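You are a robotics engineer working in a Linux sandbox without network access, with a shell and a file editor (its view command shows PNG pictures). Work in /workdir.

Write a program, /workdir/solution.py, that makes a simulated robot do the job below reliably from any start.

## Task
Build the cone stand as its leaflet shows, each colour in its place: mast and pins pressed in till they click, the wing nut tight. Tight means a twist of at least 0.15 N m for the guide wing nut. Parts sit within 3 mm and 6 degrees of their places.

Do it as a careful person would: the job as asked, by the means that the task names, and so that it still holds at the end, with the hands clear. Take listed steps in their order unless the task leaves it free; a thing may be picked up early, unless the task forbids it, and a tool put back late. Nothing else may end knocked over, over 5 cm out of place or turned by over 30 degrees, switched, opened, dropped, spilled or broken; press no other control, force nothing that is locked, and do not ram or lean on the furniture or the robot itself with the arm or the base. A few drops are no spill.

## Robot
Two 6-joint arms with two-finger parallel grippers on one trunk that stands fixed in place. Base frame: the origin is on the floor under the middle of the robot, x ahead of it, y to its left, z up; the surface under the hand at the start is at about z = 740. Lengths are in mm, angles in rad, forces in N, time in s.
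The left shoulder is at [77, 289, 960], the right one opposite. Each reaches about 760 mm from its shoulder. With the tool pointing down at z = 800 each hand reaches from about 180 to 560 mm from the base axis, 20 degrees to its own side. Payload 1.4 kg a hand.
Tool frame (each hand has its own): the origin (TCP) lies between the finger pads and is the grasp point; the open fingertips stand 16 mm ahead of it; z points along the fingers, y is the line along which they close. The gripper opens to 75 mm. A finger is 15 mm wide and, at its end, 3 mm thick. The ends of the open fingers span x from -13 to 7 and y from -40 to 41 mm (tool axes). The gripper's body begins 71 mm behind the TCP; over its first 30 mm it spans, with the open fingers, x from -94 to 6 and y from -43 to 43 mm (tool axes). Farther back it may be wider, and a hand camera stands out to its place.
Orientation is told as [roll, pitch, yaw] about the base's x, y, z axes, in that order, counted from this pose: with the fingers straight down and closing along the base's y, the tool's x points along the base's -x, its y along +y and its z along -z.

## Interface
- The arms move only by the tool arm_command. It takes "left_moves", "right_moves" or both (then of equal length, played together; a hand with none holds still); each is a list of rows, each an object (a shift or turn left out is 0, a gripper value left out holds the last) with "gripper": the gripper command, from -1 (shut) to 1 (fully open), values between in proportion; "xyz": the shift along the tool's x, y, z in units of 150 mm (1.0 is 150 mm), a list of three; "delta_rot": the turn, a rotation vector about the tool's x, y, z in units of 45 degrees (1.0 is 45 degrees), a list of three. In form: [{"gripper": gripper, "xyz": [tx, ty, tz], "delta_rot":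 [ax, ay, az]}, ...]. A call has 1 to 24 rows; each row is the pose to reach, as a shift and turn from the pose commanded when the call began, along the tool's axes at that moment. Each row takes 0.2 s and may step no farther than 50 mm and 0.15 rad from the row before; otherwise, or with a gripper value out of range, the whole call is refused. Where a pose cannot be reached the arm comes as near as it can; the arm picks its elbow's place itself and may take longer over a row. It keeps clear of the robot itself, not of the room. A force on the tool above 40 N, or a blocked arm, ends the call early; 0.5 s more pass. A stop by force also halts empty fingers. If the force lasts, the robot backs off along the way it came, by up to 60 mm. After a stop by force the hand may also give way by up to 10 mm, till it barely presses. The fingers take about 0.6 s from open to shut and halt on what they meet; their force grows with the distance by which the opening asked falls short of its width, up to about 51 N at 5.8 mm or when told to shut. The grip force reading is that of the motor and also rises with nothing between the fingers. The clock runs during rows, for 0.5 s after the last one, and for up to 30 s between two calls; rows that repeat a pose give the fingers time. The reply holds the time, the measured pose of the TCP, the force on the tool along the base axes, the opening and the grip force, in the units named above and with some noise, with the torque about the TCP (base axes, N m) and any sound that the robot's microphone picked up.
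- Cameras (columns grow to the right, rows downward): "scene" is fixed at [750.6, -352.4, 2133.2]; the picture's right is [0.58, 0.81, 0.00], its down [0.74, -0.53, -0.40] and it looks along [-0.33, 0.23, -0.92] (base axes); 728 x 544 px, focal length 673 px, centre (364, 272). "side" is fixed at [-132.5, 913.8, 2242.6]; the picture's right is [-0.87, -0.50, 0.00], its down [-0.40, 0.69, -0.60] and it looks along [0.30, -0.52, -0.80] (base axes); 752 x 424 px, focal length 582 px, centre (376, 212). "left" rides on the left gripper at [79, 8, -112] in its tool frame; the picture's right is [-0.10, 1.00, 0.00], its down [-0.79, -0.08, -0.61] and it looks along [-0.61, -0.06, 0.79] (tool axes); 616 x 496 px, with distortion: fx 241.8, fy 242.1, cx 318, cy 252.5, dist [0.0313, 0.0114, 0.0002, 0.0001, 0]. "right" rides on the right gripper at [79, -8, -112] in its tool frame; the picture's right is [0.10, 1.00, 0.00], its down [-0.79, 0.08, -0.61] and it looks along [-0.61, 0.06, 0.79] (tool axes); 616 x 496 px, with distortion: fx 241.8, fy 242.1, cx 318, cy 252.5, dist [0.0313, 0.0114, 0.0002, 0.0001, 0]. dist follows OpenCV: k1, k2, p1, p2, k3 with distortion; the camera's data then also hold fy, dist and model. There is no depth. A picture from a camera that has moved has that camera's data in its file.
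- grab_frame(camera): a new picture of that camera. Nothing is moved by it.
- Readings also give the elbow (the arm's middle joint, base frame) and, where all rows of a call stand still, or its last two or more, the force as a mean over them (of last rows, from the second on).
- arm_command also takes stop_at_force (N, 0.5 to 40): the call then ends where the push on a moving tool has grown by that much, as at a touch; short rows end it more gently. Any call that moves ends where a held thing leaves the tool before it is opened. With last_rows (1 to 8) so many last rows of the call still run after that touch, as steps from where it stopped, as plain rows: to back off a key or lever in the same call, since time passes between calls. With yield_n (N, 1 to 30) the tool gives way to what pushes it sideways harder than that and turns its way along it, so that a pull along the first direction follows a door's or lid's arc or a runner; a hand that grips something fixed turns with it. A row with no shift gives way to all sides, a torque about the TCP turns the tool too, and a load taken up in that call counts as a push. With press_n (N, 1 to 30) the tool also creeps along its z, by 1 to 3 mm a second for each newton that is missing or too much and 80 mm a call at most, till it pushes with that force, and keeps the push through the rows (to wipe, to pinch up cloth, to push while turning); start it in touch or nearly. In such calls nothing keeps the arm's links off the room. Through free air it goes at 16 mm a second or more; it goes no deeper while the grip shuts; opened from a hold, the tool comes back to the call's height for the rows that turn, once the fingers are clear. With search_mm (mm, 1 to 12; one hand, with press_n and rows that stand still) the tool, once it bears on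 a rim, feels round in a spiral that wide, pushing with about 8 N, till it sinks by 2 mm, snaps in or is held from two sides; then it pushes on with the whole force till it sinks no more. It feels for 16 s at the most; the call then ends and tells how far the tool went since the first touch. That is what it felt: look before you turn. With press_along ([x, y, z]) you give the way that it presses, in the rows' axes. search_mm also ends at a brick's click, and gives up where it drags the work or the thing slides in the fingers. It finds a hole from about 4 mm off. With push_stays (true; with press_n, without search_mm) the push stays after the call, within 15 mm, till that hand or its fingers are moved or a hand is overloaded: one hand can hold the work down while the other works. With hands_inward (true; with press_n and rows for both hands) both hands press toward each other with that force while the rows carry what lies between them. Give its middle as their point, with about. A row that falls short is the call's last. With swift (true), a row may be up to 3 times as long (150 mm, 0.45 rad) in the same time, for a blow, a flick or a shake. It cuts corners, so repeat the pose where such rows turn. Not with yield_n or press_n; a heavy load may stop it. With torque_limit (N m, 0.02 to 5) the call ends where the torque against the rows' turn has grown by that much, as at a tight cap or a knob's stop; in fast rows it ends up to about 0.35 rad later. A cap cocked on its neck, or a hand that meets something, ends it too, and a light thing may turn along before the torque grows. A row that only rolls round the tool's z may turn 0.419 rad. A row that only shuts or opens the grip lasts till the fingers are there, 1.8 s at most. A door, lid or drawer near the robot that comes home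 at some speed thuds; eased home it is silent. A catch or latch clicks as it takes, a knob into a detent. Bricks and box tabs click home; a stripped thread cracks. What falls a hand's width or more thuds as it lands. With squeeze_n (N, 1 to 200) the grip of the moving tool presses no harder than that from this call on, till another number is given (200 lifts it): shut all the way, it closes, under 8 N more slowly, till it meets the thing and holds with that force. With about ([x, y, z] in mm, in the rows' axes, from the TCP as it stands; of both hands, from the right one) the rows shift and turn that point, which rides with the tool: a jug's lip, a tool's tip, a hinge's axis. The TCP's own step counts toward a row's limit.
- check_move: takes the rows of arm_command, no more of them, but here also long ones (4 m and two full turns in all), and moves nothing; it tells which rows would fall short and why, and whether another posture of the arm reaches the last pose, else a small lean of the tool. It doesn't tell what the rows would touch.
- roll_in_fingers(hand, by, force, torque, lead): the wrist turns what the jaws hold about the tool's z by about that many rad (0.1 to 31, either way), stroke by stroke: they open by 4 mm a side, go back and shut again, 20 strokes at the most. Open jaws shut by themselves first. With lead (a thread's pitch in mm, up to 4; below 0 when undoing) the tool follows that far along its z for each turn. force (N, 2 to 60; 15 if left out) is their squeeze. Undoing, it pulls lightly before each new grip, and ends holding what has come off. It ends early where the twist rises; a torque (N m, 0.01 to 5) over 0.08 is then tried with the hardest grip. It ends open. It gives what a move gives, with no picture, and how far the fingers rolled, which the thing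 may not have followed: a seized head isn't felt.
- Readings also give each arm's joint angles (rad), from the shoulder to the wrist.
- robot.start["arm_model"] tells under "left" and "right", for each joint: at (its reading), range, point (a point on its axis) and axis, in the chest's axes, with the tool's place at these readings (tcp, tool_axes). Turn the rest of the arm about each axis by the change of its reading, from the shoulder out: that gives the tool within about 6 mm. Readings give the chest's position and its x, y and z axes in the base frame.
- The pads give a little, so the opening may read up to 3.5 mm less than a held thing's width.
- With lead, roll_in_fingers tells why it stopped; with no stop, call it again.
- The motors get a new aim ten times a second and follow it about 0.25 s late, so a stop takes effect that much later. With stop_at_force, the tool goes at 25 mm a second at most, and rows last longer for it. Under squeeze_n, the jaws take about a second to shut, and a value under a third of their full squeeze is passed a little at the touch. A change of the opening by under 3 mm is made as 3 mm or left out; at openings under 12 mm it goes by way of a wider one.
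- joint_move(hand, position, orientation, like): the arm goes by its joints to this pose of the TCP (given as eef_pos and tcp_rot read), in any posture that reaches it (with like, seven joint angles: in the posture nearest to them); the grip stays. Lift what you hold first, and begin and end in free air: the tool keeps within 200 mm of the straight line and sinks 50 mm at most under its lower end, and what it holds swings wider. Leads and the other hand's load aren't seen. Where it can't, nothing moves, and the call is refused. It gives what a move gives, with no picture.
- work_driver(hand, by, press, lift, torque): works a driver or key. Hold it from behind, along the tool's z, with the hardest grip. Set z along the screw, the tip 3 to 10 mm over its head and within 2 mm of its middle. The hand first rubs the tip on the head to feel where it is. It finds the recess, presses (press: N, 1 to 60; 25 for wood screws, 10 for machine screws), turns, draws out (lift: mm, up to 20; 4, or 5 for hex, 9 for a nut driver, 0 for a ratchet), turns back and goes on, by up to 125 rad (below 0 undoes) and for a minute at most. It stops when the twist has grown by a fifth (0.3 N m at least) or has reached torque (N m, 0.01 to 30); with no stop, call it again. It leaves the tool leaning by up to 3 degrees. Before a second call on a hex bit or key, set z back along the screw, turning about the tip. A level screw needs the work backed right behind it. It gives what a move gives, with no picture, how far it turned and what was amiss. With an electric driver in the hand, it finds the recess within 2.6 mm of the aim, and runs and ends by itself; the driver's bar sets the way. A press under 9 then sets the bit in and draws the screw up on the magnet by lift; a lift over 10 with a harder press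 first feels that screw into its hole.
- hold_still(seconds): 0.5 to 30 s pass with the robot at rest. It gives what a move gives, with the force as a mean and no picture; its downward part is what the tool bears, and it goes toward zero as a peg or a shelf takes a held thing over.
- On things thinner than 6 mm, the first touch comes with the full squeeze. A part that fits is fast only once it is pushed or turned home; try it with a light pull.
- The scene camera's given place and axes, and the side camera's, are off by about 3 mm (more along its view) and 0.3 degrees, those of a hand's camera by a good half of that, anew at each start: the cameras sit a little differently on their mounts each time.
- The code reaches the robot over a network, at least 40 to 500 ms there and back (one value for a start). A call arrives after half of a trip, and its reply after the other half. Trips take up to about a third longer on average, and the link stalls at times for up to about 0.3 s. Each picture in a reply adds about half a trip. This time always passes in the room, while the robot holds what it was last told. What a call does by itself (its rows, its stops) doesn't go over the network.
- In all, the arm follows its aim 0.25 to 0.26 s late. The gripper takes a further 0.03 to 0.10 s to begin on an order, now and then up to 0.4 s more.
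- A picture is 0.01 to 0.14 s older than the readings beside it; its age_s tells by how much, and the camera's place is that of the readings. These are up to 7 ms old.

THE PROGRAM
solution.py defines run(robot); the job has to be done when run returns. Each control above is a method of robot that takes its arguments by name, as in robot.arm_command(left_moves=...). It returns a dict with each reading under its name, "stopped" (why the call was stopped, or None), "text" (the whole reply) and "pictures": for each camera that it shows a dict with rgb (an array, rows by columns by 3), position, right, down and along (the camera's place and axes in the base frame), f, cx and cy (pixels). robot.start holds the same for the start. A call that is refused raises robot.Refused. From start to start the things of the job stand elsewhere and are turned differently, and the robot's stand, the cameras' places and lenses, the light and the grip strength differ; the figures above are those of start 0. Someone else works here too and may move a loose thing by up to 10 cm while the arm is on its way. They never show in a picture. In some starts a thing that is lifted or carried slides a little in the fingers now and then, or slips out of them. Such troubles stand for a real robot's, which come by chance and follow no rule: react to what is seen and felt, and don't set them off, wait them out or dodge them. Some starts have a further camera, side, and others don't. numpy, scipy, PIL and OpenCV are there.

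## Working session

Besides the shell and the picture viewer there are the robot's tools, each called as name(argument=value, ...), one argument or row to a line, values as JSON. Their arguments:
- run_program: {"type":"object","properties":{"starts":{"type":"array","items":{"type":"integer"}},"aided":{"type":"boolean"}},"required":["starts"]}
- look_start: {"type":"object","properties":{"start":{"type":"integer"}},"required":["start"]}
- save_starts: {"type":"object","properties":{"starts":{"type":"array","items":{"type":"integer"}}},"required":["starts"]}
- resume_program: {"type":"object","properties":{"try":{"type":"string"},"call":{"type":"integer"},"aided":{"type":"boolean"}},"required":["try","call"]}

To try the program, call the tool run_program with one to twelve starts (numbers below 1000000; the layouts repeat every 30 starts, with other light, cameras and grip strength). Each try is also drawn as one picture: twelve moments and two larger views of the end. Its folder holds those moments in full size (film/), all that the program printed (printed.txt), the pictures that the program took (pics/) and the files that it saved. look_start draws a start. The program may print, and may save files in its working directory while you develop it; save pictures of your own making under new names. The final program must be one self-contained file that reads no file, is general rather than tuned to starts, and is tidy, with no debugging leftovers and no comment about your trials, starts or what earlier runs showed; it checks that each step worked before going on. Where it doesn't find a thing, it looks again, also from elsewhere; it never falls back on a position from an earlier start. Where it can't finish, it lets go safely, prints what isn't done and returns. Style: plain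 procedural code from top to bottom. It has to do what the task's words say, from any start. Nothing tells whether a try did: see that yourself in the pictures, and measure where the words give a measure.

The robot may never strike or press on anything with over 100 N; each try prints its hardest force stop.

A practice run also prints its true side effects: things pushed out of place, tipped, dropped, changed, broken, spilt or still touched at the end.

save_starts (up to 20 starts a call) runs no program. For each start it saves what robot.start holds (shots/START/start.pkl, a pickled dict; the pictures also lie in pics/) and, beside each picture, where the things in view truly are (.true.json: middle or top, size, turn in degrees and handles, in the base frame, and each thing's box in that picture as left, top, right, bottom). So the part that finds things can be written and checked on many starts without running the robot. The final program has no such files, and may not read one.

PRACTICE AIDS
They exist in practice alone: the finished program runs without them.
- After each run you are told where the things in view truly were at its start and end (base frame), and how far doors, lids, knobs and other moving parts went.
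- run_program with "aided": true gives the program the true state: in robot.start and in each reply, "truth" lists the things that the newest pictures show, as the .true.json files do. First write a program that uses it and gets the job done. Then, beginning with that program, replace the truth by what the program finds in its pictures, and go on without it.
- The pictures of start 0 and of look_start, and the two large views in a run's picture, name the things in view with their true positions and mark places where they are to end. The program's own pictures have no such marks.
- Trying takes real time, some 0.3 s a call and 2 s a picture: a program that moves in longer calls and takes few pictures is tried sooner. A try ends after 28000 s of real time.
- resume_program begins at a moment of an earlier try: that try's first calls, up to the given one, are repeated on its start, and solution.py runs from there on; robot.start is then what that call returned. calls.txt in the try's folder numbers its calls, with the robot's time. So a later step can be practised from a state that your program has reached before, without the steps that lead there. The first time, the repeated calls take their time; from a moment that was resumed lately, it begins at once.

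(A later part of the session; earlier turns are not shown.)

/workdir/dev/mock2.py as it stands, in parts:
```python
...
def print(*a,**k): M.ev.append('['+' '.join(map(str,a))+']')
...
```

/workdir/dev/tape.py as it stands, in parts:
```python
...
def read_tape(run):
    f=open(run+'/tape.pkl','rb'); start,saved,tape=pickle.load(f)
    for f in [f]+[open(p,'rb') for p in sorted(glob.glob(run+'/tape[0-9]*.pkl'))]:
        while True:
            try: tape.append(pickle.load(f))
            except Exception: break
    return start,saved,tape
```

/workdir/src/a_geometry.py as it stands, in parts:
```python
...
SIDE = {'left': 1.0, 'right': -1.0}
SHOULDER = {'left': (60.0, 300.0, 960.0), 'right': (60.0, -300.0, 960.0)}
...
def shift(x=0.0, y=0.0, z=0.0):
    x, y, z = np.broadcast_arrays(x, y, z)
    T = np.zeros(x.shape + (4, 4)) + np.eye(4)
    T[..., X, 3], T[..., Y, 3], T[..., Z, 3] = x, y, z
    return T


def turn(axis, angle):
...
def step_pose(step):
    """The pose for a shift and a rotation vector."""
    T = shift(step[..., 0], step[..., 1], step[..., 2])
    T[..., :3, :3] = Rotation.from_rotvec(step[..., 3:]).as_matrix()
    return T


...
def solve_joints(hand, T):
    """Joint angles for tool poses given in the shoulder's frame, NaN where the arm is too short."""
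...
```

```bash
cd /workdir && cat > /tmp/a.py <<'E'
import sys; sys.path.insert(0,'/workdir/dev')
import rp, tape, glob, os
for run in ('/workdir/runs/035_start6','/workdir/runs/034_start22'):
    start,saved,tp=tape.read_tape(run)
    def P(rep,h):
        T = shift(*np.subtract(rep[h + '_eef_pos'], SHOULDER[h])); T[:3, :3] = Rotation.from_euler('xyz', rep[h + '_tcp_rot']).as_matrix() @ turn(Y, np.pi)[:3, :3]; return T
    C={h:P(start,h) for h in SIDE}; cnt=0; prev={h:0 for h in SIDE}
    for n,(name,k,rep) in enumerate(tp,1):
        if name!='arm_command' or isinstance(rep,str): continue
        for h in SIDE:
            if h+'_moves' in k:
                st=np.array([np.r_[np.array(r['xyz'])*150,np.array(r['delta_rot'])*np.pi/4] for r in k[h+'_moves']])
                qs=solve_joints(h,C[h]@step_pose(st)); C[h]=C[h]@step_pose(st[-1])
                extra=[l for l in rep['text'].split('\n') if not l.startswith(('left_','right_','chest','t:'))]
                d=(C[h]-P(rep,h))[:3,3]
                if rep['stopped'] : C[h]=P(rep,h)
                big=np.linalg.norm(d)>12
                if (extra or big!=prev[h] or (big and len(st)>9)) and cnt<32: cnt+=1; print(n,h,len(st),d.round(1),rep[h+'_ft_force'],rep['stopped'],extra)
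                prev[h]=big
E
OMP_NUM_THREADS=1 python3 /tmp/a.py 2>&1 | cut -c1-300
```

```text
1 left 11 [1.3 1.4 5.4] [0.2, -1.8, -3.7] None ["left joints allow a turn about the tool's z of: [2.094, -2.094]"]
2 left 11 [-0.1  2.1 -1.7] [1.9, -0.6, 2.4] None ["left joints allow a turn about the tool's z of: [2.094, -2.094]"]
3 right 19 [-0.7 -1.6  4. ] [0.1, 2.4, -4.7] None ["right joints allow a turn about the tool's z of: [2.094, -2.094]"]
5 left 20 [ 3.5 -4.3 -4. ] [-5.9, -1.9, -3.4] None ["left joints allow a turn about the tool's z of: [0.698, -0.349]"]
7 left 10 [ 1.   0.2 -4.8] [-11.7, 1.3, -2.2] None ["left joints allow a turn about the tool's z of: [0.349, -0.873]"]
9 left 16 [-1.  -2.9  1.7] [4.2, -0.3, 0.6] None ["left joints allow a turn about the tool's z of: [1.745, -2.443]"]
11 left 12 [-2.7 -0.3  3.3] [0.4, -1.0, -2.0] None ["left joints allow a turn about the tool's z of: [2.094, -2.094]"]
12 right 20 [ 1.  -1.  -0.8] [-6.1, 1.5, -5.2] None ["right joints allow a turn about the tool's z of: [3.142, -1.047]"]
13 right 19 [-0.1  0.  -3.1] [-5.1, -5.2, -2.7] None ["right joints allow a turn about the tool's z of: [0.349, -0.175]"]
15 right 18 [ 2.   1.4 -4.6] [-6.0, -0.9, -0.5] None ["right joints allow a turn about the tool's z of: [2.967, -1.222]"]
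17 right 14 [-4.  -1.8 -6.5] [4.5, 3.3, 2.0] None ["right joints allow a turn about the tool's z of: [0.698, -0.175]"]
20 right 7 [ 0.2 -2.   3.5] [2.7, 3.5, -0.6] None ["right joints allow a turn about the tool's z of: [3.316, -0.873]"]
22 right 12 [-3.7 -4.7  1. ] [1.8, 0.9, 0.1] None ["right joints allow a turn about the tool's z of: [2.618, -1.571]"]
23 right 12 [-4.5 -1.3 -2.1] [2.9, 0.7, 2.3] None ["right joints allow a turn about the tool's z of: [2.094, -2.269]"]
24 left 12 [-3.3 -2.1 -5.4] [-0.1, 1.4, 2.8] None ["left joints allow a turn about the tool's z of: [2.967, -1.222]"]
26 left 2 [-4.4  2.4 -3.5] [0.4, -0.1, 1.9] None ["left joints allow a turn about the tool's z of: [2.967, -1.222]"]
28 left 9 [ 0.2 -0.2 -2.2] [-4.3, 2.9, 1.0] None ["left joints allow a turn about the tool's z of: [3.316, -0.873]"]
30 left 12 [-4.8  3.5 -5.2] [-1.6, 1.9, 1.4] None ["left joints allow a turn about the tool's z of: [2.443, -1.745]"]
31 left 12 [-3.2  3.4 -2.2] [0.7, 0.8, 1.6] None ["left joints allow a turn about the tool's z of: [1.396, -2.793]"]
33 left 4 [-1.4  2.1 -3.4] [-2.4, 2.0, 0.7] None ["left joints allow a turn about the tool's z of: [1.222, -2.793]"]
35 left 3 [-1.   2.9 -4.6] [0.1, -0.6, 1.9] None ["left joints allow a turn about the tool's z of: [1.222, -2.793]"]
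36 left 2 [-0.8  2.9 -3.8] [-0.8, -0.9, 0.7] None ["left joints allow a turn about the tool's z of: [1.222, -2.793]"]
37 left 1 [-0.5  2.7 -3.5] [0.7, -1.0, 1.4] None ["left joints allow a turn about the tool's z of: [1.222, -2.793]"]
38 left 10 [ 3.6 -2.4  9.3] [-1.4, 0.4, -2.8] None ["left joints allow a turn about the tool's z of: [1.222, -2.793]"]
40 left 14 [ 9.2 -2.  19.3] [-3.7, 2.3, -3.2] None ["left joints allow a turn about the tool's z of: [1.92, -2.094]"]
41 left 14 [ 4.3  0.3 -1.9] [1.1, -0.9, 0.5] None ["left joints allow a turn about the tool's z of: [2.269, -1.745]"]
43 left 4 [ 3.3  2.  -1.1] [0.8, -1.3, 1.8] None ["left joints allow a turn about the tool's z of: [2.269, -1.745]"]
45 left 2 [ 2.3  0.4 -0.8] [1.4, -0.7, 1.8] None ["left joints allow a turn about the tool's z of: [2.269, -1.745]"]
46 left 2 [ 2.2 -4.  10.5] [3.4, -1.4, -1.0] None ["left joints allow a turn about the tool's z of: [2.269, -1.745]"]
47 left 2 [ 4.3 -2.9 20. ] [3.6, -1.3, -3.2] None ["left joints allow a turn about the tool's z of: [2.269, -1.745]"]
48 left 3 [ 1.7 -1.9 -0.1] [-0.3, 0.3, 1.3] None ["left joints allow a turn about the tool's z of: [2.269, -1.745]"]
49 left 9 [-34.2  13.6 -59.2] [2.4, -0.5, 4.5] None ["left joints allow a turn about the tool's z of: [2.269, -1.745]"]
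1 left 13 [ 1.5 -0.2  0. ] [-0.1, -1.4, -0.9] None ["left joints allow a turn about the tool's z of: [2.094, -2.094]"]
2 left 12 [-0.1 -1.2 -1.3] [0.8, 2.4, 3.4] None ["left joints allow a turn about the tool's z of: [2.094, -2.094]"]
3 right 19 [-1.7  1.4 -1.6] [1.6, -1.2, 0.3] None ["right joints allow a turn about the tool's z of: [2.094, -2.094]"]
5 left 20 [ 0.2 -4.   0.4] [-2.1, 2.2, -5.5] None ["left joints allow a turn about the tool's z of: [2.443, -1.92]"]
6 left 20 [ 2.6 -2.7 -2.6] [-9.2, 0.8, -3.8] None ["left joints allow a turn about the tool's z of: [0.873, 0.0]"]
8 left 16 [ 3.9 -2.2 -3. ] [-2.2, 2.1, -0.1] None ["left joints allow a turn about the tool's z of: [2.793, -1.222]"]
10 left 17 [-0.  -4.   3.3] [3.8, -1.3, -0.9] None ["left joints allow a turn about the tool's z of: [1.396, -2.793]"]
12 left 15 [ 0.  -0.5  1.3] [1.0, -1.3, -2.6] None ["left joints allow a turn about the tool's z of: [2.094, -2.094]"]
13 right 20 [-0.8  2.9 -1.5] [-10.5, 1.1, -2.8] None ["right joints allow a turn about the tool's z of: [0.175, -0.698]"]
15 right 14 [ 3.4  0.6 -3.3] [-7.2, -1.3, -1.5] None ["right joints allow a turn about the tool's z of: [1.047, -2.967]"]
17 right 16 [-0.1  2.2  1.1] [3.3, 1.7, 0.8] None ["right joints allow a turn about the tool's z of: [2.618, -1.571]"]
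20 right 8 [-0.   0.3 -2.6] [-2.6, -1.1, 1.0] None ["right joints allow a turn about the tool's z of: [1.92, -2.269]"]
22 right 14 [-5.7  0.4 -2.9] [2.1, 0.5, 3.0] None ["right joints allow a turn about the tool's z of: [2.094, -2.094]"]
23 left 16 [ 0.4 -2.5 -2.6] [-0.3, 0.8, 1.1] None ["left joints allow a turn about the tool's z of: [3.665, -0.524]"]
25 left 2 [ 3.1 -1.7  5.9] [3.1, -2.2, -0.9] None ["left joints allow a turn about the tool's z of: [3.665, -0.524]"]
27 left 16 [-3.3 -0.6  0.2] [3.1, -1.6, 2.5] None ["left joints allow a turn about the tool's z of: [2.094, -2.094]"]
28 right 13 [-1.9  2.5 -4.7] [-0.3, -0.2, 2.3] None ["right joints allow a turn about the tool's z of: [1.047, -3.142]"]
30 right 13 [ 0.5 -3.5  6. ] [0.4, 1.8, -2.1] None ["right joints allow a turn about the tool's z of: [2.094, -2.094]"]
31 left 12 [ 1.5 -3.1 -2.2] [-3.7, 2.7, -2.1] None ["left joints allow a turn about the tool's z of: [1.745, -2.443]"]
32 left 12 [-0.   3.2 -4.5] [-5.9, 9.0, -0.1] None ["left joints allow a turn about the tool's z of: [1.396, -2.793]"]
34 left 4 [-0.2  2.6 -4.7] [3.0, -6.1, -0.3] None ["left joints allow a turn about the tool's z of: [1.396, -2.793]"]
36 left 2 [-5.1  0.3 -7.2] [0.8, -0.8, 0.7] None ["left joints allow a turn about the tool's z of: [1.396, -2.793]"]
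37 left 2 [-4.9  1.6 -8.7] [0.8, -1.2, 1.5] None ["left joints allow a turn about the tool's z of: [1.396, -2.793]"]
38 left 2 [-2.   1.  -5.7] [-0.3, -0.5, 1.9] None ["left joints allow a turn about the tool's z of: [1.396, -2.793]"]
39 left 2 [ 0.3  1.1 -3.2] [-0.3, -0.7, -1.0] None ["left joints allow a turn about the tool's z of: [1.396, -2.793]"]
40 left 1 [-0.   1.5 -3.5] [-3.2, 5.2, 0.0] None ["left joints allow a turn about the tool's z of: [1.396, -2.793]"]
41 left 10 [ 3.5 -1.4 23.8] [-0.3, -0.5, -0.6] stopped in row 7 (left hand): the held thing left the tool; the commanded pose is now the measured one ["left joints allow a turn about the tool's z of: [1.396, -2.793]", 'stopped in row 7 (left hand): the held thing left the tool; the commanded pose is
43 left 14 [-0.2  4.2  2.8] [0.6, -0.4, 1.3] None ["left joints allow a turn about the tool's z of: [1.571, -2.443]"]
44 left 14 [-4.6  0.7  0.6] [3.2, 1.0, 2.5] None ["left joints allow a turn about the tool's z of: [1.92, -2.269]"]
45 left 13 [-3.5 -1.7 -0.6] [1.5, 0.9, 2.7] None ["left joints allow a turn about the tool's z of: [2.094, -2.094]"]
46 right 11 [-5.   0.1  6.1] [1.4, -0.9, -0.5] None ["right joints allow a turn about the tool's z of: [2.094, -2.094]"]
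48 right 20 [ 3.7 -4.4 -0.8] [-0.1, -1.1, 2.1] None ["right joints allow a turn about the tool's z of: [0.349, -3.84]"]
```

```bash
cd /workdir && sed -i "s/('left_','right_','chest','t:')/('left_','right_','chest','t:','left joints','right joints')/; s/if (extra or big!=prev\[h\] or (big and len(st)>9)) and cnt<32/if (extra or big!=prev[h]) and cnt<16/" /tmp/a.py && OMP_NUM_THREADS=1 python3 /tmp/a.py 2>&1 | cut -c1-230
```

```text
40 left 14 [ 9.2 -2.  19.3] [-3.7, 2.3, -3.2] None []
41 left 14 [ 4.3  0.3 -1.9] [1.1, -0.9, 0.5] None []
47 left 2 [ 4.3 -2.9 20. ] [3.6, -1.3, -3.2] None []
48 left 3 [ 1.7 -1.9 -0.1] [-0.3, 0.3, 1.3] None []
49 left 9 [-34.2  13.6 -59.2] [2.4, -0.5, 4.5] None []
50 left 9 [ 3.1 -1.2  7.5] [1.5, 0.3, -0.6] None []
52 left 8 [-31.3  14.3 -50.9] [1.1, -0.1, 2.2] None []
53 left 9 [ 3.9 -0.7  8.1] [0.4, -0.5, -1.3] None []
55 left 8 [-35.1  14.7 -61.6] [0.3, 1.5, 6.0] None []
56 left 10 [ 3.1 -1.3  7.1] [0.0, 0.2, -1.0] None []
57 left 14 [-63.9  27.9 -96.7] [0.5, 1.4, 10.0] None []
60 left 6 [-162.8   68.  -164.2] [-1.1, 1.9, 0.2] stopped in row 6 (left hand): the arm was blocked; the commanded pose is now the measured one ['heard: snap', 'stops so far: 1', 'stopped in row 6 (left hand): the arm was blocked;
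61 left 3 [-0.1  0.2 -0.3] [-2.0, 2.0, -0.4] None ['stops so far: 1']
62 left 1 [ 4.  -2.1  5.1] [-1.2, 0.3, -0.3] None ['stops so far: 1']
63 left 7 [ 3.6 -1.2 12.9] [4.4, -1.6, -2.0] None ['stops so far: 1']
66 left 6 [ 8.4 -2.3  2.7] [2.9, -1.8, -3.0] None ['stops so far: 1']
41 left 10 [ 3.5 -1.4 23.8] [-0.3, -0.5, -0.6] stopped in row 7 (left hand): the held thing left the tool; the commanded pose is now the measured one ['stopped in row 7 (left hand): the held thing left the tool; the commanded pose
43 left 14 [-0.2  4.2  2.8] [0.6, -0.4, 1.3] None []
69 left 10 [ 3.5 -4.1 15. ] [-0.2, -0.1, -3.2] None []
72 left 16 [ 1.4  3.1 -1. ] [-1.8, 1.9, 0.8] None []
78 left 2 [ 0.  -5.3 11.9] [-0.5, 1.1, -0.4] None []
79 left 3 [ 0.2 -5.5  2.4] [-2.4, 3.0, 0.5] None []
80 left 10 [-11.6  13.3 -55.8] [-0.2, 1.2, 4.4] None []
81 left 8 [ 0.7 -1.6  8.8] [0.4, -0.6, -0.9] None []
83 left 8 [-17.6  13.1 -74. ] [2.7, -0.4, 5.4] None []
84 left 10 [ 0.6 -2.4  8. ] [1.9, 0.0, -0.7] None []
85 left 15 [ -34.4   28.  -122.6] [2.7, -1.4, 10.2] None []
88 left 7 [-109.4   85.7 -239.3] [-6.2, 3.1, 6.2] stopped in row 7 (left hand): the arm was blocked; the commanded pose is now the measured one ['stops so far: 1', 'stopped in row 7 (left hand): the arm was blocked; the commanded 
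89 left 3 [-0.9  0.7 -0.9] [-3.4, 2.5, 1.6] None ['stops so far: 1']
90 left 1 [ 1.7 -0.4 11. ] [-2.3, 2.0, 1.3] None ['stops so far: 1']
91 left 7 [ 1.2  0.3 26.5] [3.7, -3.4, -2.0] None ['stops so far: 1']
93 left 13 [-8.6 13.1  4.1] [-1.1, 0.5, -1.8] None ['stops so far: 1']
```

```bash
cd /workdir && ls runs/036_start69 | grep -v "^o\|^ck"; for r in 036_start62 036_start69 036_start67 035_start0; do echo == $r; awk '/STEP gold/{p=1} /STEP guide/{p=0} p' runs/$r/log.txt | grep -B1 -A0 "CONFIRM\|CHECKPOINT above" | grep -c . ; awk '/STEP gold/{p=1} /STEP guide/{p=0} p' runs/$r/log.txt | grep "sink\|CONFIRM\|PLAN" | cut -c1-150; done
```

```text
calls.txt
film.png
log.txt
printed.txt
solution.py
== 036_start62
17
[542] PLAN gold left 17 1.0 [457.8 341.2 833.6] [ 180.    54.9 -132.3]
[560]    sink [-0.94  0.13 66.87]
[561]    sink [-2.34  0.72 61.43]
[562]    sink [-4.39  0.76 47.58]
[563]    sink [-4.18  0.19 33.83]
[564]    sink [-3.38 -0.2  21.27]
[565]    sink [-2.56 -0.17 13.64]
[566]    sink [-2.19 -0.49  5.72]
[568]    sink [-0.4  -2.3   0.29]
[570]    sink [-0.25 -2.68  0.42]
[574] CONFIRM gold 0.78/164 0.40 [-0.1 -1.9  2.5] [-0.7 -1.5 -0.9] [0.5  0.4  0.36 0.36 0.51 1.75]
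[575] PLAN blue left 14 0.8 [684.3 203.7 833.7] [179.8  40.4 169.3]
[591]    sink [-1.46 -0.82 68.59]
[592]    sink [-1.54 -0.63 64.26]
[593]    sink [-1.35 -1.63 51.81]
[594]    sink [ 0.42 -3.46 37.34]
[595]    sink [ 2.9  -4.72 23.59]
[596]    sink [ 3.22 -5.42 14.29]
[597]    sink [ 2.19 -4.28  4.99]
[599]    sink [ 2.34 -6.37  1.76]
[601]    sink [ 2.39 -7.33  1.42]
[605] CONFIRM blue 0.63/240 0.35 [-0.5 -0.7  0.6] [3.1 2.6 1.1] [0.49 0.52 0.4  0.4  0.37 1.75]
[606] PLAN white right 17 1.0 [332.1 317.3 833.6] [-179.8   55.  -118.2]
[626]    sink [-1.69  1.   69.  ]
[627]    sink [-1.94 -0.05 64.84]
[628]    sink [-2.86 -0.99 50.02]
[629]    sink [-3.67 -0.7  35.44]
[630]    sink [-3.25 -0.24 22.18]
[631]    sink [-2.61  0.24 14.2 ]
[632]    sink [-1.83 -0.04  6.27]
[634]    sink [-0.68  0.23  0.81]
[636]    sink [-0.44  0.52  0.68]
[640] CONFIRM white 0.74/166 0.41 [-0.9 -0.2  2.9] [ 0.5 -1.8 -0.1] [0.51 0.35 0.35 0.27 0.51 1.75]
== 036_start69
20
[687] PLAN gold left 10 0.6 [427.7 371.2 834.2] [ 179.9   20.  -173. ]
[706]    sink [-0.83  1.25 67.22]
[707]    sink [-0.69  2.22 63.11]
[708]    sink [ 0.38  1.74 50.13]
[709]    sink [ 0.71  1.56 36.34]
[710]    sink [ 1.96  1.02 23.44]
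[711]    sink [ 2.41  0.66 15.61]
[712]    sink [1.81 1.19 5.52]
[714]    sink [3.72 0.5  0.33]
[716]    sink [3.9  0.53 0.35]
[720] CONFIRM gold 0.70/270 0.48 [0.6 1.1 1.5] [-0.1  0.9  0.5] [0.58 0.55 0.73 0.39 0.44 1.72]
[721] PLAN blue left 13 0.7 [620.9 359.9 833.7] [ 179.8   35.5 -173.8]
[737]    sink [-0.61 -0.47 68.05]
[738]    sink [-0.45 -0.66 63.94]
[739]    sink [ 0.72 -0.03 48.58]
[740]    sink [ 1.75 -1.21 35.31]
[741]    sink [ 2.75 -1.84 22.22]
[742]    sink [ 3.88 -2.58 13.79]
[743]    sink [ 4.67 -2.55  6.04]
[745]    sink [ 5.56 -3.93  0.53]
[747]    sink [ 5.77 -4.18  0.86]
[751] CONFIRM blue 0.65/250 0.17 [-0.6 -0.9  0.3] [ 2.1  3.7 -0.1] [0.54 0.48 0.46 0.36 0.43 1.75]
[752] PLAN white right 17 0.9 [273.2 336.9 833.4] [ 180.    55.  -100.8]
[772]    sink [-0.51  0.59 67.31]
[773]    sink [-0.68  1.11 62.53]
[774]    sink [-1.01  2.09 47.93]
[775]    sink [-0.52  2.36 33.13]
[776]    sink [ 0.09  3.66 19.4 ]
[777]    sink [ 0.53  4.27 10.87]
[778]    sink [1.57 5.58 1.74]
[780]    sink [2.8  6.88 0.52]
[784] CONFIRM white 0.64/165 0.49 [-1.1  2.4  5.7] [-2.4  1.4  0.5] [0.47 0.39 0.3  0.38 0.54 1.71]
[786] CONFIRM white 0.76/279 0.40 [-1.2  1.5  1.8] [-1.4 -0.4 -0.1] [0.56 0.53 0.73 0.37 0.42 1.72]
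== 036_start67
17
[494] PLAN gold left 10 0.6 [338.4 301.4 834.4] [ 180.    20.1 -175.5]
[514]    sink [ 0.62 -0.71 68.92]
[515]    sink [ 2.8  -1.71 65.33]
[516]    sink [ 3.39 -2.36 48.84]
[517]    sink [ 4.35 -3.18 33.53]
[518]    sink [ 4.14 -2.93 15.33]
[519]    sink [ 3.25 -2.29  2.24]
[521]    sink [ 3.68 -2.24 -0.59]
[523]    sink [ 3.55 -2.01 -0.46]
[527] CONFIRM gold 0.72/273 0.59 [ 0.4 -0.2  1.7] [0.6 0.6 0.5] [0.57 0.54 0.69 0.39 0.43 1.75]
[528] PLAN blue left 13 0.7 [453.8 310.1 834.1] [-179.8   34.9 -172.3]
[550]    sink [-0.9   0.71 65.94]
[551]    sink [ 0.34  0.02 52.56]
[552]    sink [ 0.67 -0.04 40.39]
[553]    sink [ 1.63 -0.74 27.29]
[554]    sink [ 3.19 -2.29 14.45]
[555]    sink [ 4.53 -3.64  5.62]
[557]    sink [ 3.36 -3.79  0.64]
[559]    sink [ 3.47 -3.57  0.42]
[563] CONFIRM blue 0.61/254 0.59 [-0.2 -0.1 -0. ] [ 1.9  1.2 -1.4] [0.51 0.52 0.48 0.39 0.38 1.75]
[564] PLAN white right 16 0.9 [246.4 323.7 833.3] [-179.9   50.  -105.4]
[584]    sink [ 0.11  0.54 67.73]
[585]    sink [ 1.22  1.14 62.54]
[586]    sink [ 2.08  1.41 46.81]
[587]    sink [ 4.59  3.23 31.22]
[588]    sink [ 5.61  4.07 15.49]
[589]    sink [4.6  3.22 3.62]
[591]    sink [8.54 4.5  0.61]
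[593]    sink [11.79  5.12  0.44]
[597] CONFIRM white 0.71/179 0.63 [1.1 2.  3.3] [-0.7  0.6 -0.4] [0.49 0.34 0.32 0.26 0.46 1.74]
== 035_start0
0
```

```bash
cd /workdir && cat dev/mock2.py dev/all30.sh dev/par.sh; grep -n "spool\|def cone\|holder\|'gold'" src/b_shapes.py
```

```text
"""kinematic mock of the whole job on surveyed worlds: mock2.py ck.bin ..."""
import sys; sys.path.insert(0,'/workdir/dev'); import rp, time, traceback
DEV.shots=False
M=Record(t=0,ev=[],worst=40)
def checkpoint(name=''): pass
def play(arm,joints,opening=None,touching=False,**o):
    if opening is not None: arm.opening=opening
    if not arm.load and len(joints)<30:
        g=hand_gaps(arm,true_links(arm,joints[-1:])[6]@arm.tool.local,arm.opening).min()
        if g<-1.5: M.ev.append('gap%.0f'%g)
    arm.q=readings_for(arm,joints[-1]); M.t+=0.2*len(joints)+0.9; return {'stopped':None,'text':''}
def push(arm,force,drop=0): world.clicks+=force>15; M.t+=1.5; return {'stopped':None,'text':''}
def set_grip(arm,opening,rows=1,**o): arm.opening=opening or arm.width; M.t+=2
def photograph(*n): M.t+=1; return [Record()]
def review(p): return set(known())
def fit(p,things=None,trial=False): return {t:(1,100) for t in known()}
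def home_in(*a): pass
def aim_roughly(p): pass
def match_ends(*a): pass
def mark_taken(*a): pass
def colour_match(*a): return [1]
def examine(thing,point,radius):
    M.ev.append('STOP')
    if not look_from_near(point,150): M.ev.append('nolook')
    return True
def hunt(thing,everywhere): return False
def screw_on(seat): pass
_pick=pick_up
def pick_up(hold): M.ev.append(f'{hold.thing.kind[:3]}:{hold.arm.hand[0]}{hold.grip}/{hold.cost:.1f}' if os.environ.get('V') or hold.cost>1.8 or hold.thing.kind=='mast' else ''); _pick(hold)
import builtins
def print(*a,**k): M.ev.append('['+' '.join(map(str,a))+']')
_do=do
def do(*s):
    try: return _do(*s)
    except Trouble as e:
        print('FAIL',e); th=next(x for x in world.things if x.kind==s[1] and not x.built); put(th,shift(*s[3:]),np.zeros(6),s[2]); th.built=True
        for a in world.arms.values(): a.load=None
        return th
for path in sys.argv[1:]:
    t=ck(path); world.variety=0; world.clicks=0; M.ev=[]; M.t=0; t0=time.time()
    for x in world.things: x.last_seen=None; x.perch=None; x.misses=0
    for a in world.arms.values(): a.grip_point=np.zeros(3)
    build()
    builtins.print(path.split('/')[-2],'cpu %.0f robot %.0f'%(time.time()-t0,M.t),' '.join(e for i,e in enumerate(M.ev) if e and e not in M.ev[max(0,i-1):i]),flush=True)
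(OMP_NUM_THREADS=1 python3 $1 $(seq 0 14) > /tmp/a.txt 2>&1 &  OMP_NUM_THREADS=1 python3 $1 $(seq 15 29) > /tmp/b.txt 2>&1; wait); cat /tmp/a.txt /tmp/b.txt > /tmp/ab.txt
#!/bin/bash
# par.sh script file... : two at a time
s=$1; shift; export OMP_NUM_THREADS=1; printf '%s\n' "$@" | xargs -P2 -n1 python3 $s 2>&1 | cut -c1-600
61:def cone(z0, r0, z1, r1, colour, bore=0.0, rims=(-1, 1)):
123:CONE_COLOURS = ('gold', 'blue', 'white')
134:def spool(colour):
201:    'holder': model(cone(0, 22.5, 45.5, 17.5, 'green', bore=3.4, rims=(-1,)), cone(45.5, 17.5, 50, 14.1, 'green', bore=3.4, rims=(1,)),
204:    'gold': spool('gold'), 'blue': spool('blue'), 'white': spool('white'),
```

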